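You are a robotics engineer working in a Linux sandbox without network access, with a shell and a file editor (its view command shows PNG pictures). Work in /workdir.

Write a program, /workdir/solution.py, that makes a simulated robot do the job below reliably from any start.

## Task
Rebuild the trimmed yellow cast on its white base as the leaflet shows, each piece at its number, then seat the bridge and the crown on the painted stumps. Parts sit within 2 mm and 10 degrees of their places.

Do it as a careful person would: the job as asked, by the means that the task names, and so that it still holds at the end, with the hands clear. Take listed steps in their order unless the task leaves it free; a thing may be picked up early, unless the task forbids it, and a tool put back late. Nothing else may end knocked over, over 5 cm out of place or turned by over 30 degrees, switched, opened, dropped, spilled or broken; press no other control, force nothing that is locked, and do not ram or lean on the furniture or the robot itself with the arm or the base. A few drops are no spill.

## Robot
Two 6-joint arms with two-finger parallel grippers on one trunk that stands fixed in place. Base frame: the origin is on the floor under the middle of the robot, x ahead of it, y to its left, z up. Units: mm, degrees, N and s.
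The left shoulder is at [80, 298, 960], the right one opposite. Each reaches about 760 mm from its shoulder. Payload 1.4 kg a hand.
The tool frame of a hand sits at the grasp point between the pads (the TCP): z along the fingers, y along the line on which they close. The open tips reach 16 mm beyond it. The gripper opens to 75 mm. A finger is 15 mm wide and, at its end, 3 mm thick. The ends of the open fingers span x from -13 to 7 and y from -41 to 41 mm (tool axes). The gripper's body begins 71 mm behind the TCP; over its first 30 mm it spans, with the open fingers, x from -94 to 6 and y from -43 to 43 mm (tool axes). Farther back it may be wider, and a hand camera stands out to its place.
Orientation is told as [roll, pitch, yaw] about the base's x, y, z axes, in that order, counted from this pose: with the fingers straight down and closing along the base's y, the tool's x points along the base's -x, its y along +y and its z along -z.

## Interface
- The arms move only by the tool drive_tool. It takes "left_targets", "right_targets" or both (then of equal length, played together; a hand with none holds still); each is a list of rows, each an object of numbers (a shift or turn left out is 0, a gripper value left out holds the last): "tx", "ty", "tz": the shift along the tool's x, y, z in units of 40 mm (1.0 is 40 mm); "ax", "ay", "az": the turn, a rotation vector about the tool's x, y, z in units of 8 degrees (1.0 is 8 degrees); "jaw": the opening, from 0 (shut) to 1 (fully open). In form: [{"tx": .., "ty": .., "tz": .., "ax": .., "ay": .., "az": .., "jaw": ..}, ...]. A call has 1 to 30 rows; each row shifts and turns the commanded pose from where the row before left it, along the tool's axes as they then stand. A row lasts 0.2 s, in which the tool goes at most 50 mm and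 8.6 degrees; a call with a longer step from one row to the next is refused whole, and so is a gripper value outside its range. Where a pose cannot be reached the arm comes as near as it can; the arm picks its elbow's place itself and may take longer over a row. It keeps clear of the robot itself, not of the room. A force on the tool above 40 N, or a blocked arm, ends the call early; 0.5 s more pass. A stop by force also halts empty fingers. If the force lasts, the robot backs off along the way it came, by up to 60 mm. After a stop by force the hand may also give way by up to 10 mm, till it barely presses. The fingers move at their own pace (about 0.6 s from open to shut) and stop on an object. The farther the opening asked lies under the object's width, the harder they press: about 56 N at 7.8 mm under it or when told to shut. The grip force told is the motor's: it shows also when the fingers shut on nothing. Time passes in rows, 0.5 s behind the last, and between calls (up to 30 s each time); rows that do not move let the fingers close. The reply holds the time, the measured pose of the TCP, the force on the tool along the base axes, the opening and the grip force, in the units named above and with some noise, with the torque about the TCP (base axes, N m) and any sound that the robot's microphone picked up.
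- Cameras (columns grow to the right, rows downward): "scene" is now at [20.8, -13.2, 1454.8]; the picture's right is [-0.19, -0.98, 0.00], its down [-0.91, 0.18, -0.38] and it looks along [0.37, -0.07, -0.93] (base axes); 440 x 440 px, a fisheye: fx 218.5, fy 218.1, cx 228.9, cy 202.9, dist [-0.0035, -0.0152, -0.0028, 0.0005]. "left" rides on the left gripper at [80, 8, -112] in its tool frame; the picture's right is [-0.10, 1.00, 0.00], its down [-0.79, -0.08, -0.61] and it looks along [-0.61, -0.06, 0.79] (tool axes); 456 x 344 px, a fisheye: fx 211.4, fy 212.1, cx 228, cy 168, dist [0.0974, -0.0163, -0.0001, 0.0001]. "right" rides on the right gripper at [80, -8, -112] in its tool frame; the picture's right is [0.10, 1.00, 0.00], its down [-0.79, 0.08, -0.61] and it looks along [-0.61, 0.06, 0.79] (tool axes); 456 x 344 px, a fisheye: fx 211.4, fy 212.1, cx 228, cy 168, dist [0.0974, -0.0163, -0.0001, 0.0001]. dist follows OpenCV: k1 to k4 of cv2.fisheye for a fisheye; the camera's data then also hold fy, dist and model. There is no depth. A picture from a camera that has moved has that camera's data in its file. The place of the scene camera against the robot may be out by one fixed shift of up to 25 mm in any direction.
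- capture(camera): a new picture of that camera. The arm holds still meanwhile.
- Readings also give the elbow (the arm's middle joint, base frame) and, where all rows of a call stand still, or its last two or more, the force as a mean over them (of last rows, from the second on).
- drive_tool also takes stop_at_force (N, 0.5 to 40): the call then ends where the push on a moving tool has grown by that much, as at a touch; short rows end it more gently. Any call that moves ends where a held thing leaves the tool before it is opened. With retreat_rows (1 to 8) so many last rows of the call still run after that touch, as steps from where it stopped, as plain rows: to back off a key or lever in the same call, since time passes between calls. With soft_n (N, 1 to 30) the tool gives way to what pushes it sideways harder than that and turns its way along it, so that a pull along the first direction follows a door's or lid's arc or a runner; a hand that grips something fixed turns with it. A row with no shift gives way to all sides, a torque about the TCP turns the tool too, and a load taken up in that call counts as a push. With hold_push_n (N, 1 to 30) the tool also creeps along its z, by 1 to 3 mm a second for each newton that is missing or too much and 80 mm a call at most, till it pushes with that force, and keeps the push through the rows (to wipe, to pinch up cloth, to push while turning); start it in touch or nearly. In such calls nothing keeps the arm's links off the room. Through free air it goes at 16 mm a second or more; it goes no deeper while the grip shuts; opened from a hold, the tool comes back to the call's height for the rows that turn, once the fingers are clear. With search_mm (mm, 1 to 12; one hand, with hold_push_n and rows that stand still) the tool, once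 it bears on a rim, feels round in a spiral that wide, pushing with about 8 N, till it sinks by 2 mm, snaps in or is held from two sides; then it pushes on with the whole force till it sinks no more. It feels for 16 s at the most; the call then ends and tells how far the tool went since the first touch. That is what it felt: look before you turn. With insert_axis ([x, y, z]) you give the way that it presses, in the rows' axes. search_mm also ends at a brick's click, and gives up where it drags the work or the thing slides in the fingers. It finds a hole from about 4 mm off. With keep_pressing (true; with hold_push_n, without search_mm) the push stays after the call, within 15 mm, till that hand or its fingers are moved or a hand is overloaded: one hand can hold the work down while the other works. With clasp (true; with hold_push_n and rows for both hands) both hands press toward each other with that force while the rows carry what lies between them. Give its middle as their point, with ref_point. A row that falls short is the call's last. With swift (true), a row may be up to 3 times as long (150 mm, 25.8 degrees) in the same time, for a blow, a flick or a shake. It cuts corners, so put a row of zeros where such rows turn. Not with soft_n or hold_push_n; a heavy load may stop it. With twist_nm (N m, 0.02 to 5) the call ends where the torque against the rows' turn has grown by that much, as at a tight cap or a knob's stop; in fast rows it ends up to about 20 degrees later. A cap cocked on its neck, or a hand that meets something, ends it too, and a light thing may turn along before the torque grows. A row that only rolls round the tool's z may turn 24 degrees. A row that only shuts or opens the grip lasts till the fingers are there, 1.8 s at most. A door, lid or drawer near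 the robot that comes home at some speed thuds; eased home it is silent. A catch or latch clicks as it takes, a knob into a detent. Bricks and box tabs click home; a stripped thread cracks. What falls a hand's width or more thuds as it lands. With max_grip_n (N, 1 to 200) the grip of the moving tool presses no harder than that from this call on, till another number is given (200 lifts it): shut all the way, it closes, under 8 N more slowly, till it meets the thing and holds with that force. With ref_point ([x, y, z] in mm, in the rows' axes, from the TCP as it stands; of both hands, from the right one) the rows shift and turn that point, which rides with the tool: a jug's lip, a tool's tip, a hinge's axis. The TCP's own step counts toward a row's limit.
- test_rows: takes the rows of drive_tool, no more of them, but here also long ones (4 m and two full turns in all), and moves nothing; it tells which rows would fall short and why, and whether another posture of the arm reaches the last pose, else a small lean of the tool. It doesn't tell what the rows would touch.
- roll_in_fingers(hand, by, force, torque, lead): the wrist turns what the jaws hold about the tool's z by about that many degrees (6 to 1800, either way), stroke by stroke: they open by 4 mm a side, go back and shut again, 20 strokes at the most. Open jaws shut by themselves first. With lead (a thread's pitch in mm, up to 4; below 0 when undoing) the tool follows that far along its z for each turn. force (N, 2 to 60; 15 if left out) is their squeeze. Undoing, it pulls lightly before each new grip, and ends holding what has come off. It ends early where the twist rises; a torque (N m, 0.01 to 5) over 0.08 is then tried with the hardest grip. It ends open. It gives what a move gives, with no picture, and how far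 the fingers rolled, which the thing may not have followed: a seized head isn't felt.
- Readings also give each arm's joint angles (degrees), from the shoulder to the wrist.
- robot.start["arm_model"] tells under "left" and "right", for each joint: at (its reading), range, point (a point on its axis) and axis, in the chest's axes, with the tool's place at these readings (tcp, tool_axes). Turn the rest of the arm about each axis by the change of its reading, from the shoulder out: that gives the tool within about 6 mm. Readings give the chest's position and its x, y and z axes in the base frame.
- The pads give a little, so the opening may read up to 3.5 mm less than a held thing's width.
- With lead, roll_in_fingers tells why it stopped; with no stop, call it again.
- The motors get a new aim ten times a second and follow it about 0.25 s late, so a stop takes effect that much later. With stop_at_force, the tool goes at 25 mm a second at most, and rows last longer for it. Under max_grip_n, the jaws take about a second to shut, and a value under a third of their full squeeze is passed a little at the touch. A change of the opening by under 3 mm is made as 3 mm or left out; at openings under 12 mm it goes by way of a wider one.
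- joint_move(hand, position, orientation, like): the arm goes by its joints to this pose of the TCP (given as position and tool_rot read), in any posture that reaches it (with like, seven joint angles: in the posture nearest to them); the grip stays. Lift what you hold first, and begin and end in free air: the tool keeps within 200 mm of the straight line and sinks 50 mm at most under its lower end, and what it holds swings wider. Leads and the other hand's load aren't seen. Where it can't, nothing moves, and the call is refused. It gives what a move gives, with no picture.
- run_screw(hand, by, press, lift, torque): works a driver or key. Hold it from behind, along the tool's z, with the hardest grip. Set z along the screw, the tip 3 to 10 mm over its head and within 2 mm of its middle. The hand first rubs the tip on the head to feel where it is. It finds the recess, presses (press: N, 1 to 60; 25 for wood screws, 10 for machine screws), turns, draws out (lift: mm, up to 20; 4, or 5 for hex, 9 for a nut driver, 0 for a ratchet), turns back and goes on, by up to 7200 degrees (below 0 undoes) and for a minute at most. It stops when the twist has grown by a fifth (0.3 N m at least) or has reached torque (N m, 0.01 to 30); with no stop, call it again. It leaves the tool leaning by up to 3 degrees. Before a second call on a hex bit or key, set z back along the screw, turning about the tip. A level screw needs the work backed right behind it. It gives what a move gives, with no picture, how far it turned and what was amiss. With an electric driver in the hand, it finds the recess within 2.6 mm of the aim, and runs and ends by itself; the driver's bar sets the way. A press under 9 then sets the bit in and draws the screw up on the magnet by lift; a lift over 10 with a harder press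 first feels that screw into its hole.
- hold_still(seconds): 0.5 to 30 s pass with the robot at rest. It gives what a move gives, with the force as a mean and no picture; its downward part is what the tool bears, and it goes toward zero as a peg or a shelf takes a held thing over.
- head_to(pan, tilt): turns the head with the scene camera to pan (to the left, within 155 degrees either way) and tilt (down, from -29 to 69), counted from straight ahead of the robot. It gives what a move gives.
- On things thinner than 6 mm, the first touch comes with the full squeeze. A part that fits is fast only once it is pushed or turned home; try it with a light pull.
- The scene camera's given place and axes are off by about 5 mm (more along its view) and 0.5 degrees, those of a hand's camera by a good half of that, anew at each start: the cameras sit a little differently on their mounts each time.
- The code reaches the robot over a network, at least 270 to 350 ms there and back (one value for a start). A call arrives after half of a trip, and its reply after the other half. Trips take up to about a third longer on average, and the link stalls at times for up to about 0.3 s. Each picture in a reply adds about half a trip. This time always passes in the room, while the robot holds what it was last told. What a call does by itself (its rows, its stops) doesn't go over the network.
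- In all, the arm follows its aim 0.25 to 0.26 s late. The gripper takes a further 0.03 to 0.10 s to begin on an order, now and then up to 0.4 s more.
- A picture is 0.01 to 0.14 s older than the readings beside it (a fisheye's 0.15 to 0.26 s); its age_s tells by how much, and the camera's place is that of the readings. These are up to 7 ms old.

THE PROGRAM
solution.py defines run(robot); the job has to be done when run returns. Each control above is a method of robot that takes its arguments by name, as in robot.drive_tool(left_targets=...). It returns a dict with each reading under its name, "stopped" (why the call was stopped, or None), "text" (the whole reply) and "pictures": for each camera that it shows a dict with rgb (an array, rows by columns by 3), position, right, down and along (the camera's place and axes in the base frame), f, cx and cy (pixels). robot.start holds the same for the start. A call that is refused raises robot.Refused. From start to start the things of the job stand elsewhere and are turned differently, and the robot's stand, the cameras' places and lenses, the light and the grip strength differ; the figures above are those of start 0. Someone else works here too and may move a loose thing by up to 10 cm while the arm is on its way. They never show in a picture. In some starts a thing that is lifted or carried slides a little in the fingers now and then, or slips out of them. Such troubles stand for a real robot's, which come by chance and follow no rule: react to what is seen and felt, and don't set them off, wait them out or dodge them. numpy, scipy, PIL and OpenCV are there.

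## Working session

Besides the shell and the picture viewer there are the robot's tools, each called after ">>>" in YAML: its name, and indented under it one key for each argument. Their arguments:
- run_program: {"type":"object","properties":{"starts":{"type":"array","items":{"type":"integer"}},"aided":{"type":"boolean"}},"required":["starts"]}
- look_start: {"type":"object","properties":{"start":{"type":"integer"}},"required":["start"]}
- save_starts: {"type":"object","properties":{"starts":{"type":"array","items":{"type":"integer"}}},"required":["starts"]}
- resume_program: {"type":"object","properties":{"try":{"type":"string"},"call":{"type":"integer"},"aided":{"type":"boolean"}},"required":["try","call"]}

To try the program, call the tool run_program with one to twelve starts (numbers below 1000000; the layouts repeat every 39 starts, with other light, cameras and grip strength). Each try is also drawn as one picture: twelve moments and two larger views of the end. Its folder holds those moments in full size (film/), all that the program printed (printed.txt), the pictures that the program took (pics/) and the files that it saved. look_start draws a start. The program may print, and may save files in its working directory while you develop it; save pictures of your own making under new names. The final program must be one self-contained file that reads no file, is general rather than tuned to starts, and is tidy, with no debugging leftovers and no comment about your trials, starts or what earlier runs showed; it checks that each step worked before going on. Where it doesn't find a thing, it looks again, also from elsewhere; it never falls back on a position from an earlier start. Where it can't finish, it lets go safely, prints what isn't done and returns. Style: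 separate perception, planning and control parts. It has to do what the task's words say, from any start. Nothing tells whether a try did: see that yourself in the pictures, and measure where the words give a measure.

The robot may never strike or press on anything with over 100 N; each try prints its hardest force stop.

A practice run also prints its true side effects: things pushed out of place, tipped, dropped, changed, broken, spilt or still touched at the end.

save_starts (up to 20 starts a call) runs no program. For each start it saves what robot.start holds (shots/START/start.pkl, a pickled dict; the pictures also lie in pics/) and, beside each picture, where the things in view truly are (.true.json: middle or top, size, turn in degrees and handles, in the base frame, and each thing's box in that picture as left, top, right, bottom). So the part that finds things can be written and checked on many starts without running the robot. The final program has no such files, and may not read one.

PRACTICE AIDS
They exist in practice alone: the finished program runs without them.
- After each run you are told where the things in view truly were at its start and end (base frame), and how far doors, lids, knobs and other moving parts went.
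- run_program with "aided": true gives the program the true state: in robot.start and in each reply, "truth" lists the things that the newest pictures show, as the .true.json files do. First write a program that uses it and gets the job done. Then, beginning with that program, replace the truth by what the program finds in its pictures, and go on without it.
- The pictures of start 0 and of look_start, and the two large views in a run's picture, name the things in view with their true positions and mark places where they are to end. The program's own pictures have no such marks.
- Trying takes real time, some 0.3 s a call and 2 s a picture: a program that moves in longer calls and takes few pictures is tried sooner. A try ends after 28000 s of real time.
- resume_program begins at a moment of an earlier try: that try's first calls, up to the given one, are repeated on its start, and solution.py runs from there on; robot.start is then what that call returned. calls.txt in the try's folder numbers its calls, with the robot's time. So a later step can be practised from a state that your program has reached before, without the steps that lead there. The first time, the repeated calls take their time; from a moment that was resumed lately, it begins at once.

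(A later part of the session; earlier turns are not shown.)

```bash
cd /workdir && cat src/70_job.py src/80_run.py
```

```text
# ======================================================================================
# Control: getting to know the bench.
# ======================================================================================

class Workplace:
    """The two arms and what is known of the bench. One arm works while the other is parked."""

    READY = np.array([0.0, -12, 112, 72, 90, 0])
    PARKED = np.array([0.0, -44, 97, 39, 90, 0])

    def __init__(self, robot):
        self.robot = robot
        self.arms = [Arm(robot, hand) for hand in ("left", "right")]
        self.room = Room()
        self.active = None

    def travel(self, arm, goal, load=None):
        if self.active not in (None, arm):
            self.park(self.active)
        self.active = arm
        opening = arm.jaw * FULL_OPENING if load is None else arm.opening
        waypoints = route(arm.calibration, self.room, arm.joints, goal, opening, load)
        if waypoints is None:
            legs = [route(arm.calibration, self.room, *ends, opening, load) for ends in ((arm.joints, self.READY), (self.READY, goal))]
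            note(kind='noway',state=pickle.dumps((arm.calibration,self.room,arm.joints,goal,opening,load))) if len([e for e in LOG if e['kind']=='noway'])<2 else 0; say('via ready') #DEV
            if any(leg is None for leg in legs):
                raise Trouble("no clear way for the %s arm" % arm.hand)
            waypoints = np.vstack(legs)
        arm.glide(waypoints, 42 if load is None else 24, rest=2)

    def park(self, arm):
        self.travel(arm, self.PARKED)
        self.active = None

    def view(self, arm, ignore=None, steadiness=(1e-3, 1e-3)):
        """Takes a picture with a hand's camera; the fingers and the loose parts, but for one, may hide things in it."""
        picture = arm.look()
        parts = [(part.shape, find.pose) for part, find in self.room.loose.items() if part is not ignore]
        return View(picture, picture.camera, [(fingers(arm.opening), arm.tool)] + parts, information(*steadiness))

    def with_cast(self, view):
        """That view, with the base and what sits on it as one more body that hides things."""
        return in_frame(view, np.eye(4), [(cast_shape(tuple(self.room.seated)), self.room.base)])

    def overview(self):
        """Parks the arms, and finds the base and the leaflet roughly with the head's camera."""
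        for arm in self.arms:
            arm.reset_command()
            arm.glide(self.PARKED)
        for pan, tilt in ((0, 58), (20, 50), (-20, 66)):
            self.robot.head_to(pan=pan, tilt=tilt)
            picture = Picture(self.robot.capture(camera="scene")["pictures"]["scene"])
            centre = find_white_disc(picture, (500, 0), (300, 400))
            if centre is not None:
                self.room.base = shift(*centre[:2], BENCH + BASE_HEIGHT)
                self.room.leaflet = find_leaflet([picture], centre, 300, (-90, 90))
            if self.room.leaflet is not None:
                return
        raise Trouble("the base or the leaflet is not to be seen")

    def calibrate(self):
        """Shows each arm the base, and its own fingers, until their places are known."""
        sightings, pictures = [], []
        for arm in self.arms:
            tried, own, gains = [], [], []
            for _ in range(14):
                seen = sum(s.calibration is arm.calibration for s in sightings)
                arm.jaw = 0.0 if seen > 1 and arm.calibration.fingers else 1.0
                tried.append(calibration_posture(arm.calibration, self.room, arm.jaw * FULL_OPENING, tried, seen > 1))
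                self.travel(arm, tried[-1])
                own.append(arm.look())
                if arm.jaw:
                    sight_fingers(arm.calibration, own)
                own[-1].camera = arm.calibration.camera(arm.joints)
                view = View(own[-1], own[-1].camera, [(fingers(arm.opening), arm.tool)])
                fit = find_base(view, self.room.base[:3, 3], 25 if seen else 60)
                if fit is None:
                    continue
                gains.append(white_gains(view.picture, fit.pose))
                sightings.append(Sighting(arm.calibration, view, fit))
                base, misfit = calibrate(sightings)
                self.room.leaflet = shift(*(base - self.room.base)[:3, 3]) @ self.room.leaflet
                self.room.base = base
                if sum(s.calibration is arm.calibration for s, m in zip(sightings, misfit) if m < 9) >= 7:
                    break
            else:
                raise Trouble("the %s camera does not see the base well" % arm.hand)
            arm.calibration.white = np.median(gains, 0)
            pictures += [(arm, picture.balanced(arm.calibration.white)) for picture in own]
            for owner, picture in pictures:
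                picture.camera = owner.calibration.camera(picture.joints)
            leaflet = find_leaflet([p for _, p in pictures], self.room.leaflet[:3, 3], 60, heading(self.room.leaflet) + np.array([-8, 8]))
            if leaflet is not None:
                self.room.leaflet, self.room.leaflet_doubt = leaflet, 8.0 if arm is self.arms[-1] else 15.0
        for _, picture in pictures:
            self.room.survey.add(picture)

    def survey(self, turned=0.0):
        """Looks over the bench in front of the leaflet with both hands' cameras."""
        middle = apply(inverse(self.room.leaflet), self.room.base[:3, 3])[0]
        targets = [apply(self.room.leaflet, (middle + x, y, 0)) for x, y in ((-170, -260), (-170, -90), (0, -90), (0, -270), (190, -260), (190, -90))]
        for arm in sorted(self.arms, key=lambda arm: arm is not self.active):
            arm.jaw = 0.0
            for target in targets:
                outward = unit((target - arm.kinematics.root) * [1, 1, 0])
                side = unit(apply(turn("z", turned), -0.45 * outward) + [0, 0, 1])
                joints, _ = posture_toward(arm.calibration, self.room, target, (200, 240, 290), lambda sides: -sides @ side, 25)
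                if joints is not None:
                    self.travel(arm, joints)
                    self.room.survey.add(arm.look())

    def close_view(self, point, cost):
        """A near view of a point from the side that costs least, or None; cost rates unit vectors toward the camera."""
        options = [(arm, *posture_toward(arm.calibration, self.room, point, (100, 120, 145, 180), cost, 14)) for arm in self.arms]
        arm, joints, _ = min(options, key=lambda option: option[2] + 0.12 * (option[0] is not self.active))
        if joints is None:
            return None
        arm.jaw = 0.0
        self.travel(arm, joints)
        return self.view(arm, None, (2.5, 1.0))

    def recognise(self, parts, views, point):
        """The likely finds at a point, on whatever may bear a part there."""
        survey, racks = self.room.survey, self.room.survey.racks()
        on_rack, near_rack = racks[cell_of(point)], cv2.dilate(np.uint8(racks), disc(5))[cell_of(point)]
        bearers = [(True, BENCH + RACK_TOP), (False, BENCH), (False, BENCH + RACK_TOP)] if near_rack else [(False, BENCH)]
        if near_rack and not on_rack:
            bearers[:2] = bearers[1::-1]
        if point[2] > self.room.base[2, 3]:
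            bearers = [(False, self.room.base[2, 3])]
        finds = []
        for racked, floor in bearers:
            along = survey.rack_heading(point) if racked else None
            yaws = range(0, 360, 12) if along is None else (along, along + 180)
            finds += [find for find in identify(parts, views, point, racked, floor, yaws)
                      if find.part is not CROWN or along is None or find.pose[:2, 0] @ turn("z", along)[:2, 0] > 0]
            if max((find.score for find in finds), default=0) > 1.0:
                break
        return sorted(finds, key=lambda find: -find.score)

    def examine(self, parts, point):
        """Looks at a spot from several sides, until it is plain which of the parts lies there and how.

        A view that belies a good find is set aside once, since something may have been in its way.
        """
        views, sides, finds = [], [], []
        while len(sides) < 4:
            face = finds[0].pose[:3, 1] if finds and parts[0].material == "yellow" else None
            if face is not None and max(abs(face @ side) for side in sides) > 0.55:
                face = None
            view = self.close_view(point, lambda d: np.abs(d[..., 2] - 0.65) + sum(np.maximum(d @ side - 0.4, 0) for side in sides)
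                                   + (0 if face is None else 3 * np.maximum(0.7 - np.abs(d @ face), 0)))
            if view is None:
                break
            self.room.survey.add(view.picture)
            sides.append(unit(view.camera[:3, 3] - point))
            newer = self.recognise(parts, views + [self.with_cast(view)], point)
            note(kind='examine',views=[(np.uint8(np.clip(v.picture.rgb,0,255)),v.camera,v.picture.opening,v.others[0][1]) for v in [view]],point=point,racked=bool(newer) and newer[0].racked,finds=[(f.part.name,f.pose,f.score) for f in newer],count=len(views),parts=[p.name for p in parts]) #DEV
            if not newer or newer[0].score < (0.75 if views else 0.55):
                if finds and finds[0].score > 0.9 and len(sides) == len(views) + 1:
                    continue
                return None
            views.append(self.with_cast(view))
            finds, point = newer, newer[0].middle
            rivals = [find.score for find in finds if find.part is not finds[0].part or separation(find.pose, finds[0].pose)[1] > 40]
            if len(views) > 1 and (parts[0].material != "yellow" or finds[0].score - max(rivals, default=0) > 0.08):
                break
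        return finds[0] if finds and finds[0].score > 0.9 else None

    def survey_around(self, point, radius):
        """Looks at the bench around a point from several sides, in place of what was known of it."""
        pictures = []
        for arm in sorted(self.arms, key=lambda arm: arm is not self.active):
            arm.jaw = 0.0
            for _ in range(3):
                sides = [unit(picture.camera[:3, 3] - point) for picture in pictures]
                joints, _ = posture_toward(arm.calibration, self.room, point, (190, 230, 270), lambda d: (
                    2 * np.abs(d[..., 2] - 0.85) + sum(6 * np.maximum(d @ side - 0.75, 0) for side in sides)), 30)
                if joints is not None and len(pictures) < 5:
                    self.travel(arm, joints)
                    pictures.append(arm.look())
        self.room.survey.forget(point, radius)
        for picture in pictures:
            self.room.survey.add(picture)

    def find_parts(self, middle=np.zeros(3), radius=np.inf, apart=14):
        """Within a radius: keeps the finds that the survey bears out, and examines the spots apart from them for missing parts."""
        def explains(find, material, spot, margin=14):
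            reach = np.linalg.norm(apply(find.pose, find.part.hull)[:, :2] - spot[:2], axis=1).min()
            return reach < (margin if material == find.part.material else 1.4 * margin * (material == "porcelain"))

        def within(point, border):
            return np.linalg.norm((point - middle)[:2]) < radius - border

        room = self.room
        spots = [(material, spot) for material in ("yellow", "porcelain") for spot in room.survey.spots(material)
                 if within(spot, 0) and room.from_base(spot) > -2 and room.from_leaflet(spot) + room.leaflet_doubt > 8]
        note(kind='spots',spots=list(spots)) #DEV
        for part, find in list(room.loose.items()):
            if within(find.middle, 15) and not any(explains(find, *spot) for spot in spots if spot[0] == part.material):
                room.lose(part, find.middle)
        while spots:
            missing = [part for part in PARTS if part not in room.loose and part not in room.seated]
            spots = [spot for spot in spots if not any(explains(find, *spot, apart) for find in room.loose.values())
                     and any(part.material == spot[0] for part in missing)]
            room.map_heights([spot for _, spot in spots])
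            if spots:
                material, spot = spots.pop(0)
                find = self.examine([part for part in missing if part.material == material], spot)
                if find:
                    room.loose[find.part] = find
        room.map_heights()

    def find_cast(self):
        """Finds the base anew, near where it was."""
        room = self.room
        for half, distances in ((40, (150, 190)), (130, (230, 280)), (130, (190, 240))):
            for arm in sorted(self.arms, key=lambda arm: arm is not self.active):
                joints, _ = posture_toward(arm.calibration, room, room.base[:3, 3], distances, lambda sides: -sides[..., 2], 35)
                if joints is not None:
                    self.travel(arm, joints)
                    view = self.view(arm)
                    fit = track_base(view, room.base, room.seated)
                    fit = fit if fit.support > 0.7 else find_base(view, room.base[:3, 3], half, room.seated)
                    if fit is not None:
                        room.base = shift(*fit.pose[:2, 3], BENCH + BASE_HEIGHT) @ turn("z", heading(fit.pose))
                        return
        raise Trouble("the base is not to be seen")

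    def look_around(self, point):
        """Renews what is known of the bench and of the parts around a point."""
        point = np.r_[point[:2], BENCH]
        self.survey_around(point, 135)
        self.find_parts(point, 135)

    def search_base(self, part):
        """Looks for a piece that has come to lie on the base."""
        view = self.close_view(self.room.base[:3, 3], lambda d: -3 * d[..., 2]) if part in PIECES else None
        if view is not None:
            fit = follow_base(view, self.room.base, self.room.seated, 3.5)
            for spot in strays(view, fit.pose if fit.support > 0.3 else self.room.base, self.room.seated):
                find = None if part in self.room.loose else self.examine([part], spot)
                if find:
                    self.room.loose[part] = find
            self.room.map_heights()

    def survey_anew(self, turns):
        say('survey anew') #DEV
        self.room.survey = Survey()
        self.find_cast()
        for turned in turns:
            self.survey(turned)
        self.find_parts()

    def seek(self, part):
        """Looks for a part near where it last was, close by the others, and all over the bench from other sides."""
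        last = self.room.last_seen.pop(part, None)
        steps = [] if last is None else [lambda: self.look_around(last)]
        steps.insert(0 if last is not None and self.room.from_base(last * [1, 1, 0]) < 0 else 1, lambda: self.search_base(part))
        for turns in ((40, -40), (0, 80, -80)):
            steps += [lambda: self.find_parts(apart=6), functools.partial(self.survey_anew, turns)]
        for step in steps + [lambda: self.find_parts(apart=4)]:
            step()
            if part in self.room.loose:
                return self.room.loose[part]
        raise Hopeless("the %s is not to be found" % part.name)


# ======================================================================================
# The job.
# ======================================================================================

class Job(Handler):
    def recover(self, trouble):
        """Draws the working hand clear after a step that went wrong, with its part if it still has it."""
        print("Trouble:", trouble)
        say(); budget() #DEV
        arm, hold = self.active, self.hold
        if arm is not None:
            arm.reset_command()
            if hold is not None and arm.opening < hold.opening - 3.5:
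                self.hold = None
                self.room.lose(hold.part, arm.tool[:3, 3])
            if self.hold is None and 3 < arm.opening < 45 and arm.jaw == 0:
                arm.set_fingers(arm.opening + 1.7, 4)
                arm.set_fingers(arm.opening + RELEASE_PLAY)
            lowest = apply(arm.tool, PAD_CORNERS if self.hold is None else hold.load)[:, 2].min()
            floor = BENCH + (BASE_HEIGHT + 33 if self.room.from_base(arm.tool[:3, 3] * [1, 1, 0]) < 25 else 48)
            if lowest < floor - 3:
                arm.rise(floor - lowest)
        if isinstance(trouble, BaseMoved):
            self.find_cast()
            self.room.map_heights()

    def persist(self, step, rounds, failure):
        """Takes a step until it works, drawing clear after each trouble."""
        trouble = None
        for _ in range(rounds):
            try:
                if trouble is not None:
                    self.recover(trouble)
                return step(trouble)
            except Hopeless:
                raise
            except (Trouble, self.robot.Refused) as error:
                trouble = error
        raise Hopeless("%s (%s)" % (failure, trouble))

    def get_ready(self):
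        """Finds the base and the leaflet, calibrates the arms and finds the parts."""
        def find_base_and_arms(_):
            if self.active is not None:
                self.park(self.active)
            self.overview()
            self.calibrate()

        def find_parts(_):
            self.survey()
            self.find_parts()

        self.persist(find_base_and_arms, 4, "the base is not found")
        self.persist(find_parts, 3, "the bench cannot be surveyed")

    def place(self, part):
        """Takes a part to its seat, changing the grip on the way or beginning again as often as need be."""
        shunned, give, released = [], 0.0, False

        def attempt(trouble):
            nonlocal give, released
            if isinstance(trouble, NoGrip):
                give = min(give + 0.7, 2.8)
                if self.hold is None and part in self.room.loose:
                    self.look_around(self.room.loose[part].middle)
            stuck = isinstance(trouble, Stuck)
            for _ in range(6):
                if released:
                    self.check_seat(part)
                    released = False
                    if part in self.room.seated:
                        return
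                    raise Trouble("the %s does not sit right" % part.name)
                find = None if self.hold else self.room.loose.get(part) or self.seek(part)
                planner = Planner(part, self.room, [arm.calibration for arm in self.arms], shunned, give)
                if find:
                    index, grip = planner.first_grip(find)
                    shunned.append((index, grip.poses))
                    self.pick(find, self.arms[index], grip)
                hold = self.hold
                stage = planner.destination(self.arms.index(hold.arm), squared(hold.pose, hold.grip), hold.opening + 1,
                                            hold.arm.tool[:3, 3], stuck and not find)
                if stage is None:
                    self.insert()
                    released = True
                else:
                    self.put_down(stage)
            raise Trouble("no grip on the %s has led to its seat" % part.name)

        self.persist(attempt, 14, "the %s is not seated" % part.name)

    def review(self, _=None):
        """Looks over the cast from three sides, and checks anew the parts that are in doubt."""
        room = self.room
        for group in ((PIECES[1], PIECES[0], PIECES[2], BRIDGE), (PIECES[3], PIECES[4]), (PIECES[5], PIECES[6], CROWN)):
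            view = self.side_view(group[0])
            for part in set_in_order(set(group) & set(room.seated)):
                offset, score = fit_seated([view], room.base, part, room.seated)
                say('review', part.name[:5], fmt(to_twist(offset))[2], round(score, 2)) if not sits_right(offset, score) else 0 #DEV
                if not sits_right(offset, score):
                    self.check_seat(part)

    def assemble(self, parts):
        """Seats those parts, till a look at the whole cast bears out that all of them are in place."""
        for _ in range(4):
            for part in parts:
                if part not in self.room.seated:
                    self.place(part)
                    checkpoint(str(PARTS.index(part) + 1), self) #DEV
            self.persist(self.review, 3, "the cast cannot be looked over")
            if all(part in self.room.seated for part in parts):
                return
        raise Hopeless("the parts do not stay in place")

    def leave(self, _=None):
        """Puts down what is still held, and parks the arm."""
        if self.hold is not None:
            hold, planner = self.hold, Planner(self.hold.part, self.room, [arm.calibration for arm in self.arms], give=2.8)
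            self.put_down(planner.resting_place(self.arms.index(hold.arm), squared(hold.pose, hold.grip), hold.opening + 1))
        if self.active is not None:
            self.park(self.active)


def run(robot):
    job = Job(robot)
    try:
        job.get_ready()
        job.assemble(PIECES)
        job.assemble(PARTS)
    except Hopeless as trouble:
        print("Given up:", trouble)
    try:
        job.persist(job.leave, 3, "the arm cannot be parked")
    except Hopeless as trouble:
        print("Given up:", trouble)
    missing = [part.name for part in PARTS if part not in job.room.seated]
    print("Not in place: " + ", ".join(missing) if missing else "The cast is rebuilt, with the bridge and the crown on it.")
```

```bash
cd /workdir && cat src/50_room.py src/55_routes.py
```

```text
# ======================================================================================
# Planning: what stands in the way.
# ======================================================================================

def box_surface(low, high, spacing):
    """Points all over the faces of a box."""
    axes = [np.linspace(a, b, max(2, int(np.ceil((b - a) / spacing)) + 1)) for a, b in zip(low, high)]
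    points = np.array(list(itertools.product(*axes)))
    return points[(np.isclose(points, low) | np.isclose(points, high)).any(1)]


HAND_BODY = np.vstack([box_surface((-94, -45, -88), (6, 45, -71), 18), box_surface((-94, -60, -130), (6, 60, -101), 30),
                       box_surface((-84, -40, -270), (-4, 40, -160), 45),
                       box_surface((62, -24, -132), (100, 24, -94), 16), box_surface((20, -12, -150), (50, 12, -125), 30)])
HAND_CORNERS = HAND_BODY[ConvexHull(HAND_BODY).vertices]


def finger_points(opening):
    """Points on the fingers, close together near the tips."""
    z = np.array([16, 13, 10, 6, 1, -5, -12, -21, -32, -45, -58.0])
    cuts = np.array(FINGER_CUTS)[::-1]
    back, inner, outer = (np.interp(z, cuts[:, 0], cuts[:, k]) for k in (1, 2, 3))
    x = np.linspace(back, FINGER_FRONT + 0.5, 6)
    return np.vstack([np.stack(np.broadcast_arrays(x, side * (opening / 2 + y), z), -1).reshape(-1, 3)
                      for side in (-1, 1) for y in (inner, outer)])


def carried(poses, points):
    """Points of the tool at each of a stack of tool poses."""
    return points @ np.swapaxes(poses[..., :3, :3], -1, -2) + poses[..., None, :3, 3]


class Room:
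    """The bench, the leaflet with the wall behind it, the base, the parts, the other clutter and the robot's trunk."""

    def __init__(self):
        self.leaflet, self.leaflet_doubt = None, 40.0
        self.base = None
        self.loose, self.last_seen = {}, {}
        self.seated = []
        self.survey = Survey()
        self.heights = self.wide_heights = np.full(GRID.shape[:2], CLUTTER)
        self.open_bench = np.zeros(GRID.shape[:2], bool)

    def lose(self, part, point):
        """Notes that a part is no longer known to lie anywhere, and where it last was."""
        self.loose.pop(part, None)
        self.last_seen[part] = point

    def map_heights(self, unknown=()):
        """Takes over the survey's heights, less the known parts; the unknown spots count as tall."""
        heights, racks = self.survey.heights(), self.survey.racks()
        self.open_bench = self.survey.bench()
        for find in self.loose.values():
            outline = cv2.convexHull(np.c_[cell_of(apply(find.pose, find.part.hull))][:, ::-1].astype(np.int32))
            under = cv2.dilate(cv2.fillConvexPoly(np.zeros(heights.shape, np.uint8), outline, 1), disc(2)) > 0
            self.survey.cleared[under] = np.where(racks[under] | find.racked, RACK_TOP, 0)
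        heights = np.minimum(heights, self.survey.cleared)
        self.open_bench |= self.survey.cleared == 0
        for spot in unknown:
            under = np.linalg.norm(GRID[..., :2] - spot[:2], axis=2) < 20
            heights[under] = np.maximum(heights[under], 36)
            self.open_bench &= ~under
        heights[self.from_base(GRID) < 3] = 0
        heights[self.from_leaflet(GRID + [0, 0, 10]) + self.leaflet_doubt < 3] = 0
        heights = ndimage.grey_opening(np.float32(heights), 2)
        self.heights, self.wide_heights = cv2.dilate(heights, disc(1)), cv2.dilate(heights, disc(5))

    def bodies(self, ignore=None):
        """The shapes and poses of the parts, but for one."""
        return ([(find.part.shape, find.pose) for find in self.loose.values() if find.part is not ignore]
                + [(part.shape, self.base @ part.seat) for part in self.seated if part is not ignore])

    def from_leaflet(self, points):
        x, y, z = np.moveaxis(apply(inverse(self.leaflet), points), -1, 0)
        slope = np.radians(LEAFLET_LEAN)
        face = (z - 7.5) * np.sin(slope) - y * np.cos(slope)
        board = np.maximum.reduce([np.abs(x) - LEAFLET_WIDTH / 2, face, -y - 3, z - 7.5 - LEAFLET_LENGTH * np.cos(slope)])
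        return np.minimum(board, LEAFLET_DEPTH - 20 - y) - self.leaflet_doubt

    def from_base(self, points):
        x, y, z = np.moveaxis(apply(inverse(self.base), points), -1, 0)
        return np.maximum(np.hypot(x, y) - 52, z)

    @staticmethod
    def from_trunk(points):
        return np.maximum(points[..., 0] - 165, points[..., 2] - 920)

    def distances(self, points, ignore=None, wide=False):
        """About how far each point is from everything but the ignored part."""
        heights = self.wide_heights if wide else self.heights
        distance = np.minimum.reduce([points[..., 2] - BENCH - heights[cell_of(points)],
                                      self.from_leaflet(points), self.from_base(points), self.from_trunk(points)])
        low = points[..., 2] < BENCH + BASE_HEIGHT + 45
        points, nearest = points[low], distance[low]
        for shape, pose in self.bodies(ignore):
            near = ((points - pose[:3, 3]) ** 2).sum(-1) < 48 ** 2
            if near.any():
                nearest[near] = np.minimum(nearest[near], shape.distance(apply(inverse(pose), points[near])))
        distance[low] = nearest
        return distance

    def hidden(self, point, eyes, ignore=None, near=16):
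        """How deep things may reach into the lines of sight from some eyes to a point, but for those near it."""
        points = point + np.multiply.outer(np.arange(near, 100, 6.0), unit(eyes - point))
        return np.clip(-self.distances(points, ignore).min(0), 0, 15)

    def clearance(self, poses, opening, ignore=None, load=None):
        """For tool poses: the room left to the hand's body, and to its fingers and their load."""
        fingers = finger_points(opening) if load is None else np.vstack([finger_points(opening), load])
        return [self.distances(carried(poses, points), ignore, wide).min(-1) for points, wide in ((HAND_BODY, True), (fingers, False))]


# ======================================================================================
# Planning: routes, and places to look from.
# ======================================================================================

def upright_tool(yaw, pitch, roll=0.0):
    """A stack of tool poses at the origin, turned from fingers-down by angles in degrees."""
    yaw, pitch, roll = np.radians(np.broadcast_arrays(yaw, pitch, roll))
    poses = np.tile(np.eye(4), yaw.shape + (1, 1))
    poses[..., :3, :3] = rotations(2, yaw) @ rotations(1, pitch) @ rotations(0, roll) @ FINGERS_DOWN[:3, :3]
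    return poses


def viewpoints(calibration, room, target, distances, aims, opening, slack=20.0):
    """The reachable, clear tool poses that show the target at those distances and aims.

    An aim is the angle from the tool's z toward the fingers, as seen from the camera.
    Returns their joints, and the cameras' places.
    """
    outward = np.degrees(np.arctan2(*(target - calibration.kinematics.root)[1::-1]))
    yaw, pitch, roll, distance, aim = (a.ravel() for a in np.meshgrid(
        outward + np.arange(-110, 111, 20), np.arange(-66, 13, 11), (-22, 0, 22), distances, np.radians(aims)))
    poses = upright_tool(yaw, pitch, roll)
    in_tool = calibration.mount[:3, 3] + distance[:, None] * np.c_[-np.sin(aim), 0 * aim, np.cos(aim)]
    poses[:, :3, 3] = target - np.einsum("nij,nj->ni", poses[:, :3, :3], in_tool)
    joints = calibration.joints_for(poses)
    keep = (calibration.kinematics.margin(joints) > 5) & (poses[:, 2, 3] > BENCH + 54)
    poses, joints = poses[keep], joints[keep]
    keep = np.minimum(*room.clearance(poses, opening)) > slack
    return joints[keep], (poses[keep] @ calibration.mount)[:, :3, 3]


def posture_toward(calibration, room, target, distances, cost, slack):
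    """The posture that shows a target from near by and from the side that costs least, or None, and its cost."""
    joints, cameras = viewpoints(calibration, room, target, distances, (5, 14), 0, slack)
    if not len(joints):
        return None, np.inf
    costs = (cost(unit(cameras - target)) + np.linalg.norm(cameras - target, axis=1) / 250
             + np.abs(joints[:, 4:] - [90, 0]).sum(1) / 1200 + 0.15 * room.hidden(target, cameras, near=34))
    return joints[costs.argmin()], costs.min()


def calibration_posture(calibration, room, opening, tried, near):
    """A posture that shows the base: from afar a plain one, from near the one that is most unlike the others."""
    target = room.base[:3, 3]
    for distances in ((115, 150), (150, 190), (190, 240))[0 if near else 1:]:
        joints, cameras = viewpoints(calibration, room, target, distances, (10, 16), opening, 15 if near else 35)
        steep = unit(cameras - target)[:, 2]
        joints, steep = joints[steep > 0.6], steep[steep > 0.6]
        if len(joints) > 20:
            break
    if not len(joints):
        raise Trouble("an arm cannot look at the base")
    weights = [2, 1, 1, 1.5, 1.5, 1]
    unlike = np.min([np.linalg.norm((joints - other) * weights, axis=1) for other in tried or [0]], 0)
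    plain = 100 * steep - np.abs(joints[:, 4:] - [90, 0]).sum(1)
    return joints[np.argmax(unlike if near else np.minimum(unlike, 40) * 3 + plain)]


def route(calibration, room, start, goal, opening, load=None):
    """Waypoints of joints from start to goal that keep clear of the room, or None."""
    ends = calibration.tool(np.array([start, goal]))
    needed = np.minimum(15.0, np.minimum(*room.clearance(ends, opening, load=load)) - 1.5)

    def lowest(poses):
        return carried(poses, finger_points(opening) if load is None else load)[..., 2].min(-1)

    def raised(pose, rise, back):
        away = -room.leaflet[:3, 1] * back + [0, 0, rise]
        for drawn_in in (0, 25, 50, 90):
            joints = calibration.joints_for(shift(*(away - drawn_in * unit((pose[:3, 3] - calibration.kinematics.root) * [1, 1, 0]))) @ pose)
            if calibration.kinematics.margin(joints) > 0:
                break
        return joints

    def stretch(a, b, straight):
        joints = np.linspace(a, b, int(np.abs(b - a).max() / 2.5) + 2)
        if straight:
            poses = calibration.tool(joints)
            poses[:, :3, 3] = np.linspace(poses[0, :3, 3], poses[-1, :3, 3], len(poses))
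            joints = calibration.joints_for(poses)
        return joints[1:]

    lifts = [(0, 0), (22, 0), (45, 0), (80, 20), (130, 60), (60, 80), (190, 120)]
    for first, last in sorted(itertools.product(lifts, lifts), key=lambda pair: np.sum(pair)):
        up, over = raised(ends[0], *first), raised(ends[1], *last)
        for straight in (True, False) if load is not None else (False, True):
            path = np.vstack([stretch(start, up, False), stretch(up, over, straight), stretch(over, goal, False)])
            if calibration.kinematics.margin(path).min() < min(0, calibration.kinematics.margin(np.array([start, goal])).min()) - 1:
                continue
            poses = calibration.tool(path)
            from_ends = np.linalg.norm(poses[:, None, :3, 3] - ends[:, :3, 3], axis=2)
            aside = np.linalg.norm(poses[:, None, :2, 3] - ends[:, :2, 3], axis=2)
            if (lowest(poses) < np.minimum((lowest(ends) - 2 + 0.3 * aside).min(1), BENCH + 44)).any():
                continue
            if (np.minimum(*room.clearance(poses, opening, load=load)) > np.minimum(needed + 0.15 * from_ends, 20).min(1)).all():
                return path
    return None
```

```bash
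cd /workdir && cat src/57_grips.py
```

```text
# ======================================================================================
# Planning: how to grip a part, and where to put it down for another grip.
# ======================================================================================

PICK_PLAY, RELEASE_PLAY = 14.0, 9.0


@dataclass
class Grips:
    """Ways to hold a part: the tool's poses in the part's frame, the widths held, and how poor each grip is."""
    poses: np.ndarray
    widths: np.ndarray
    costs: np.ndarray

    def __getitem__(self, index):
        return Grips(self.poses[index], self.widths[index], self.costs[index])


def grips_across(part, frame):
    """The grips that close along the y axis of a frame on the part, rated by how the pads bear."""
    step, half, far = 0.5, 90, 1e5
    x, z = np.meshgrid(*[np.arange(-half, half + 1) * step] * 2, indexing="ij")
    faces = []
    for side in (1, -1):
        eye = apply(frame, (0, side * far, 0))
        distance, _ = part.shape.cast(eye, unit(apply(frame, np.c_[x.ravel(), 0 * x.ravel(), z.ravel()]) - eye))
        faces.append(np.maximum(far - distance, -99).reshape(x.shape).astype(np.float32))
    pad = np.array([(u, v) for v in np.arange(15.5, -4, -1.2) for u in np.arange(5.7, v - 21.7, -1.2)])
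    places = np.stack(np.meshgrid(*[np.arange(-10, 10.1, 1.0)] * 2, indexing="ij"), -1)
    found = []
    for angle, flip in itertools.product(np.arange(-180, 180, 7.5), (0, 180)):
        axes = turn("y", angle) @ turn("z", flip) @ FINGERS_DOWN
        points = places[:, :, None] + (pad - PAD_MIDDLE[::2]) @ axes[:3:2, :3:2].T
        cells = np.round(points / step).astype(int) + half
        heights = np.array([face[cells[..., 0], cells[..., 1]] for face in faces])
        tops = heights.max(-1)
        bearing = np.clip(1 - (tops[..., None] - heights) / 0.9, 0, 1) * (heights > -99)
        bearing /= bearing.sum(-1, keepdims=True) + 1e-9
        centres = bearing @ pad
        spreads = (np.einsum("sijp,pa,pb->sijab", bearing, pad, pad, optimize=True) - centres[..., None] * centres[..., None, :]).mean(0)
        apart = (centres[0] - centres[1])[..., None]
        skew = (apart * np.linalg.solve(spreads + 0.5 * np.eye(2), apart)).sum((-1, -2))
        size = np.maximum(np.linalg.det(spreads), 0) ** 0.25
        quality = (size + ndimage.minimum_filter(size, 3)) / 2 * np.exp(-1.2 * skew)
        passes = (np.max(faces, (1, 2))[:, None, None] - tops).max(0) < PICK_PLAY / 3
        for i, j in np.argwhere((quality > 0.5) & passes):
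            tool = frame @ shift(places[i, j, 0], (tops[0, i, j] - tops[1, i, j]) / 2, places[i, j, 1]) @ axes @ shift(*-PAD_MIDDLE)
            u, v = centres[:, i, j].mean(0)
            found.append((tool, tops[:, i, j].sum(), quality[i, j], apply(tool, (u, 0, v))))
    return found


def tip_heights(tools, widths):
    """The height of the lowest point of the open fingers."""
    return carried(tools, PAD_CORNERS)[..., 2].min(-1) - np.abs(tools[..., 2, 1]) * (widths + PICK_PLAY + 6) / 2


def fair_grips(tools, widths, floor):
    """Which tool poses come from above, close about level and keep the fingers over a floor."""
    return (tip_heights(tools, widths) > floor + 0.3) & (tools[:, 2, 2] < -0.55) & (np.abs(tools[:, 2, 1]) < 0.5)


def beside_neighbour(part, tools, widths):
    """Which grips keep the fingers off the piece that was seated last while a piece goes in."""
    other = PIECES[max(PIECES.index(part) - 1, 0)] if part in PIECES else part
    if other is part:
        return np.ones(len(tools), bool)
    points = finger_points(0.0)
    points = points[points[:, 2] > 0]
    points = points + (widths[:, None, None] - 1) / 2 * np.repeat([[0, -1, 0], [0, 1, 0]], len(points) // 2, 0)
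    return other.shape.distance(carried(inverse(other.seat) @ part.seat @ lifted(tools, 0.55 * part.entry), points)).min(1) > 1.3


@functools.lru_cache(maxsize=None)
def grips_of(part):
    """The fair grips of a part: across the arch, along it and, on a wide part, over its height."""
    body = shift(0, 0, 5)
    turns = [turn("z", yaw) for yaw in ((0, 45, 90, 135) if part is CROWN else (0, 90))]
    if part.wide:
        x, y, _ = part.hull[part.hull[:, 0].argmax()] - part.hull[part.hull[:, 0].argmin()]
        turns = [turn("z", yaw) for yaw in (-16, -8, 0, 8, 16, 90 + np.degrees(np.arctan2(y, x)))] + [turn("x", 90)]
    poses, widths, quality, contacts = map(np.array, zip(*(grip for axes in turns for grip in grips_across(part, body @ axes))))
    fair = [fair_grips(pose @ poses, widths, 0.0) for pose in [shift(0, 0, -0.27 * part.entry), shift(0, 0, 0.3 * part.foot)] + part.rests]
    usual = quality[fair[0] & (poses[:, 2, 2] < -0.9) & (np.abs(poses[:, 1, 1]) > 0.9)].max()
    costs = 2.0 * np.maximum(np.log(usual / quality), -0.05) + 0.07 * np.linalg.norm(contacts - body[:3, 3], axis=1)
    costs += 3 * np.abs(poses[:, 0, 1] * poses[:, 1, 1]) * (part is CROWN)
    fair.append(fair[0] & (costs < 2.5))
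    fair[-1][fair[-1]] = beside_neighbour(part, poses[fair[-1]], widths[fair[-1]])
    classes = np.unique(poses[:, :3, :3].round(2).reshape(-1, 9), axis=0, return_inverse=True)[1].ravel()
    keep = np.zeros(len(costs), bool)
    for first, second in itertools.combinations_with_replacement(fair, 2):
        order = np.array([k for k in np.lexsort((costs, classes)) if first[k] and second[k] and costs[k] < 2.5], int)
        keep[order[np.arange(len(order)) - np.searchsorted(classes[order], classes[order]) < 4]] = True
    return Grips(poses, widths, costs)[keep]


def view_costs(tools):
    """How poorly the camera tells where a part is on the bench: it should not look along it."""
    eyes = unit(carried(tools, camera_mount("left")[None, :3, 3] * [1, 0, 1])[:, 0] - carried(tools, PAD_MIDDLE[None])[:, 0])
    return np.float32(6 * np.maximum(0.55 - eyes[:, 2], 0))


def lowest_seen(part, pose, floor):
    """A point near the lower end of what shows of a part."""
    return np.r_[apply(pose, part.middle)[:2], max(floor, apply(pose, part.hull)[:, 2].min()) + 3]


def hover_rise(tools, part, pose):
    """How far over its grips of a lying or standing part the open hand is clear of it."""
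    return apply(pose, part.hull)[:, 2].max() + 15 - carried(tools, PAD_CORNERS)[..., 2].min(-1)


def lifted(tools, rise):
    tools = np.array(tools)
    tools[..., 2, 3] += rise
    return tools


def squared(held, grip):
    """A part's pose in the tool's frame as flat pads leave it: off the grip that was meant only along them."""
    pad = shift(*PAD_MIDDLE)
    slip = to_twist(inverse(pad) @ held @ grip @ pad) * [1, 0, 1, 0, 1, 0]
    return pad @ from_twist(slip) @ inverse(grip @ pad)


def poised(part, rest):
    """The pose to let a part go at. A curved piece overhangs its peg inward, and would rock over from a lean outward."""
    return rest @ turn("x", -2.0 * (part.wide and part in PIECES and lean(rest) < 1))


def landing_beside(part, seated):
    """A place in the frame of a part's seat where it lands flat, clear of the hole and of its neighbours."""
    if part not in PIECES:
        return np.array([0.0, -2.8])
    index, across = PIECES.index(part), np.zeros(3)
    for other, end, way in zip((index - 1, index + 1), ENDS[index], (1, -1)):
        if 0 <= other < len(PIECES) and PIECES[other] in seated:
            across += way * (inverse(part.seat) @ arch_pose(end))[:3, 0]
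    return (3.0 * across + [0, -3.0, 0])[:2]


def reach_costs(calibrations, tools, rises, give=0.0):
    """The strain on the arms at tool poses and at some heights over them."""
    costs = np.zeros((len(calibrations),) + tools.shape[:-2])
    for cost, calibration in zip(costs, calibrations):
        for rise in rises:
            joints = calibration.joints_for(lifted(tools, rise))
            margin = calibration.kinematics.margin(joints)
            strain = 0.06 * np.maximum(11 - margin, 0) + 0.02 * np.maximum(45 - joints[..., 2], 0) + np.abs(joints[..., 4] - 90) / 150
            cost[...] = np.maximum(cost, np.where(margin > 3 - 2 * give, strain, np.inf))
    return costs


def add_crowding(room, part, costs, tools, openings, least, wanted, give=0.0):
    """Adds the cost of the room that the hand lacks to those of the costs that are finite."""
    live = np.flatnonzero(np.isfinite(costs).any(0))
    for opening in np.unique(np.round(openings[live] * 2)):
        some = live[np.round(openings[live] * 2) == opening]
        body, tips = room.clearance(tools[some], opening / 2, part)
        lack = 0.04 * np.maximum(16 - body, 0) + 0.3 * np.maximum(wanted - tips, 0)
        costs[:, some] += np.where((body > 7 - 3 * give) & (tips > least - 0.5 * give), lack, np.inf)


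class Planner:
    """Finds the grip that takes a part to its seat, if need be by way of the bench and further grips.

    Costs come as arrays with a row for each arm and a column for each grip.
    """

    STAGE_COST, SEAT_HOVER, GIVE = 3.0, 33.0, 1.4

    def __init__(self, part, room, calibrations, shunned=(), give=0.0):
        self.part, self.room, self.calibrations, self.grips = part, room, calibrations, grips_of(part)
        self.give = give
        self.own = np.tile(self.grips.costs, (len(calibrations), 1))
        for arm, grip in shunned:
            self.own[arm] += 0.8 * (np.einsum("nij,ij->n", self.grips.poses[:, :3, :3], grip[:3, :3]) > 2.9)
        self.finish = self.seat_costs(self.grips)
        self.stages, self.table, self.checked = [], np.zeros((0,) + self.own.shape), []
        self.dimness = None
        self.unused_rests = [part.rests[:1], part.rests[1:]]

    def seat_costs(self, grips, give=0.0):
        """The costs of seating the part; a grip that has been taken already is allowed some give."""
        part, seat, give = self.part, self.room.base @ self.part.seat, max(give, self.give)
        tools, hover = seat @ grips.poses, self.SEAT_HOVER + part.foot - part.seat[2, 3]
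        sight = unit(carried(grips.poses, self.calibrations[0].mount[None, :3, 3] * [1, 0, 1])[:, 0])
        slant, tilt = np.degrees(np.arccos(np.clip([sight[:, 2], -grips.poses[:, 2, 2]], -1, 1)))
        low = carried(tools, PAD_CORNERS)[..., 2].min(-1) - self.room.base[2, 3]
        costs = (reach_costs(self.calibrations, tools, (0, hover), give) + 0.012 * tilt
                 + 0.05 * np.maximum(np.abs(slant - 36) - 18, 0) + 0.2 * np.maximum(3 - low, 0))
        costs[:, (tilt > 55 + 3 * give) | (slant > 76 + 3 * give) | (low < -0.32 * part.entry - give)] = np.inf
        entered, deep = (lifted(tools, np.maximum(share * part.entry + 0.7 * give, 1 - low)) for share in (0.55, 0.3))
        add_crowding(self.room, part, costs, entered, grips.widths - 1, 0.2, 2.0, give)
        add_crowding(self.room, part, costs, deep, grips.widths - 1, -3.0, 0.5, give)
        add_crowding(self.room, part, costs, deep, grips.widths + RELEASE_PLAY, 0.5, 1.5, give)
        add_crowding(self.room, part, costs, lifted(tools, hover), grips.widths, 3, 0, give)
        return costs

    def rest_costs(self, grips, pose, floor, thorough=True, give=0.0):
        """The costs of gripping the part, or letting it go, where it rests at a pose."""
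        tools, give = pose @ grips.poses, max(give, self.give)
        costs = np.full((len(self.calibrations), len(tools)), np.inf)
        tips, fair = tip_heights(tools, grips.widths) - floor, fair_grips(tools, grips.widths, floor - give)
        fair[fair] = carried(tools[fair], HAND_CORNERS)[..., 2].min(-1) > BENCH + 7 - 3 * give
        rise = hover_rise(tools[fair], self.part, pose)
        costs[:, fair] = (reach_costs(self.calibrations, tools[fair], (0, rise) if thorough else (rise,), give)
                          + 0.6 * (1 + tools[fair, 2, 2]))
        if thorough:
            openings = grips.widths + PICK_PLAY
            add_crowding(self.room, self.part, costs, lifted(tools, np.maximum(4 - tips, 0)), openings, 0.5, 3, give)
            add_crowding(self.room, self.part, costs, lifted(tools, 30), openings, 3, 0, give)
            live, foot = np.isfinite(costs).any(0), lowest_seen(self.part, pose, floor)
            for rise in (0, 25):
                eyes = (lifted(tools[live], rise) @ self.calibrations[0].mount)[:, :3, 3]
                costs[:, live] += 0.12 * self.room.hidden(foot, eyes, self.part)
        return costs

    def add_stages(self, rests, near):
        """Adds the poses of those rests on clear spots of the bench to the places for a change of grip."""
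        room_left = ndimage.distance_transform_edt(self.room.open_bench) * CELL
        for find in self.room.loose.values():
            if find.part is not self.part:
                room_left = np.minimum(room_left, np.linalg.norm(GRID[..., :2] - find.middle[:2], axis=2) - 15)
        reach = np.min([np.linalg.norm((GRID - c.kinematics.root)[..., :2], axis=2) for c in self.calibrations], 0)
        merit = np.minimum(room_left, 60) - 0.15 * np.maximum(reach - 420, 0) - 0.3 * np.maximum(290 - GRID[..., 0], 0)
        merit[room_left < 24] = -np.inf
        for _ in range(9):
            cell = np.unravel_index(merit.argmax(), merit.shape)
            if not np.isfinite(merit[cell]):
                break
            spot = GRID[cell]
            merit[np.linalg.norm(GRID - spot, axis=2) < 55] = -np.inf
            way = np.linalg.norm(spot - near) + np.linalg.norm(spot - self.room.base[:3, 3])
            cost = self.STAGE_COST + way / 1000 + 0.01 * max(50 - room_left[cell], 0)
            self.stages += [(shift(*spot) @ turn("z", yaw) @ rest, cost + 0.04 * rank ** 2)
                            for rank, rest in enumerate(rests) for yaw in range(0, 360, 20)]
        rows = [np.float32(self.rest_costs(self.grips, pose, BENCH, False)) for pose, _ in self.stages[len(self.table):]]
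        self.table = np.array(list(self.table) + rows, np.float32).reshape((-1,) + self.own.shape)
        self.checked += [False] * len(rows)
        self.dimness = np.array([view_costs(pose @ self.grips.poses) for pose, _ in self.stages])[:, None]

    def values(self):
        """What is left to pay from each stage on, and from each grip on."""
        fees, value, onward = np.array([cost for _, cost in self.stages]), self.finish, np.zeros(0)
        for _ in range(4 if self.stages else 0):
            onward = fees + (self.table + self.dimness + np.float32(self.own + value)).min((1, 2))
            value = np.minimum(self.finish, (self.table + np.float32(onward)[:, None, None]).min(0))
        return onward, value

    def solve(self, near, choose):
        """The first step of the cheapest plan; choose gives that step, its cost, and the stage that it leads to."""
        while True:
            for _ in range(40):
                onward, value = self.values()
                step, cost, stage = choose(onward, value)
                if not np.isfinite(cost) or stage is None or self.checked[stage]:
                    break
                self.table[stage], self.checked[stage] = self.rest_costs(self.grips, self.stages[stage][0], BENCH), True
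            if cost < (np.inf if self.stages or not self.unused_rests else self.STAGE_COST + 1):
                return step
            if not self.unused_rests:
                raise NoGrip("no grip takes the %s to its seat" % self.part.name)
            self.add_stages(self.unused_rests.pop(0), near)

    def first_grip(self, find):
        """The arm's index and the grip for a part where it was found."""
        floor = self.room.base[2, 3] if find.floor is None else find.floor
        start = self.own + self.rest_costs(self.grips, find.pose, floor) + view_costs(find.pose @ self.grips.poses)

        def choose(onward, value):
            arm, grip = np.unravel_index((start + value).argmin(), start.shape)
            staged = value[arm, grip] < self.finish[arm, grip]
            return (arm, self.grips[grip]), (start + value)[arm, grip], (self.table[:, arm, grip] + onward).argmin() if staged else None

        return self.solve(find.middle, choose)

    def destination(self, arm, held, width, near, must_stage=False):
        """Where to put down a part that an arm holds, or None if it can go to its seat."""
        grip = Grips(inverse(held)[None], np.array([width]), np.zeros(1))
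        direct = np.inf if must_stage else self.seat_costs(grip, self.GIVE)[arm, 0]
        if np.isfinite(direct) and (not self.stages or direct < self.STAGE_COST + 1):
            return None

        def choose(onward, _):
            best = (None, direct, None)
            for stage in np.argsort(onward):
                if onward[stage] >= best[1]:
                    break
                pose = self.stages[stage][0]
                if onward[stage] + self.rest_costs(grip, pose, BENCH, False, self.GIVE)[arm, 0] < best[1]:
                    cost = onward[stage] + self.rest_costs(grip, pose, BENCH, True, self.GIVE)[arm, 0]
                    best = min(best, (pose, cost, stage), key=lambda item: item[1])
            return best

        return self.solve(near, choose)

    def resting_place(self, arm, held, width):
        """Any pose at which an arm can put down the part that it holds."""
        grip = Grips(inverse(held)[None], np.array([width]), np.zeros(1))
        self.add_stages(self.part.rests, self.room.base[:3, 3])
        for pose, _ in sorted(self.stages, key=lambda stage: stage[1]):
            if np.isfinite(self.rest_costs(grip, pose, BENCH)[arm, 0]):
                return pose
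        raise NoGrip("there is no place to put the %s down" % self.part.name)
```

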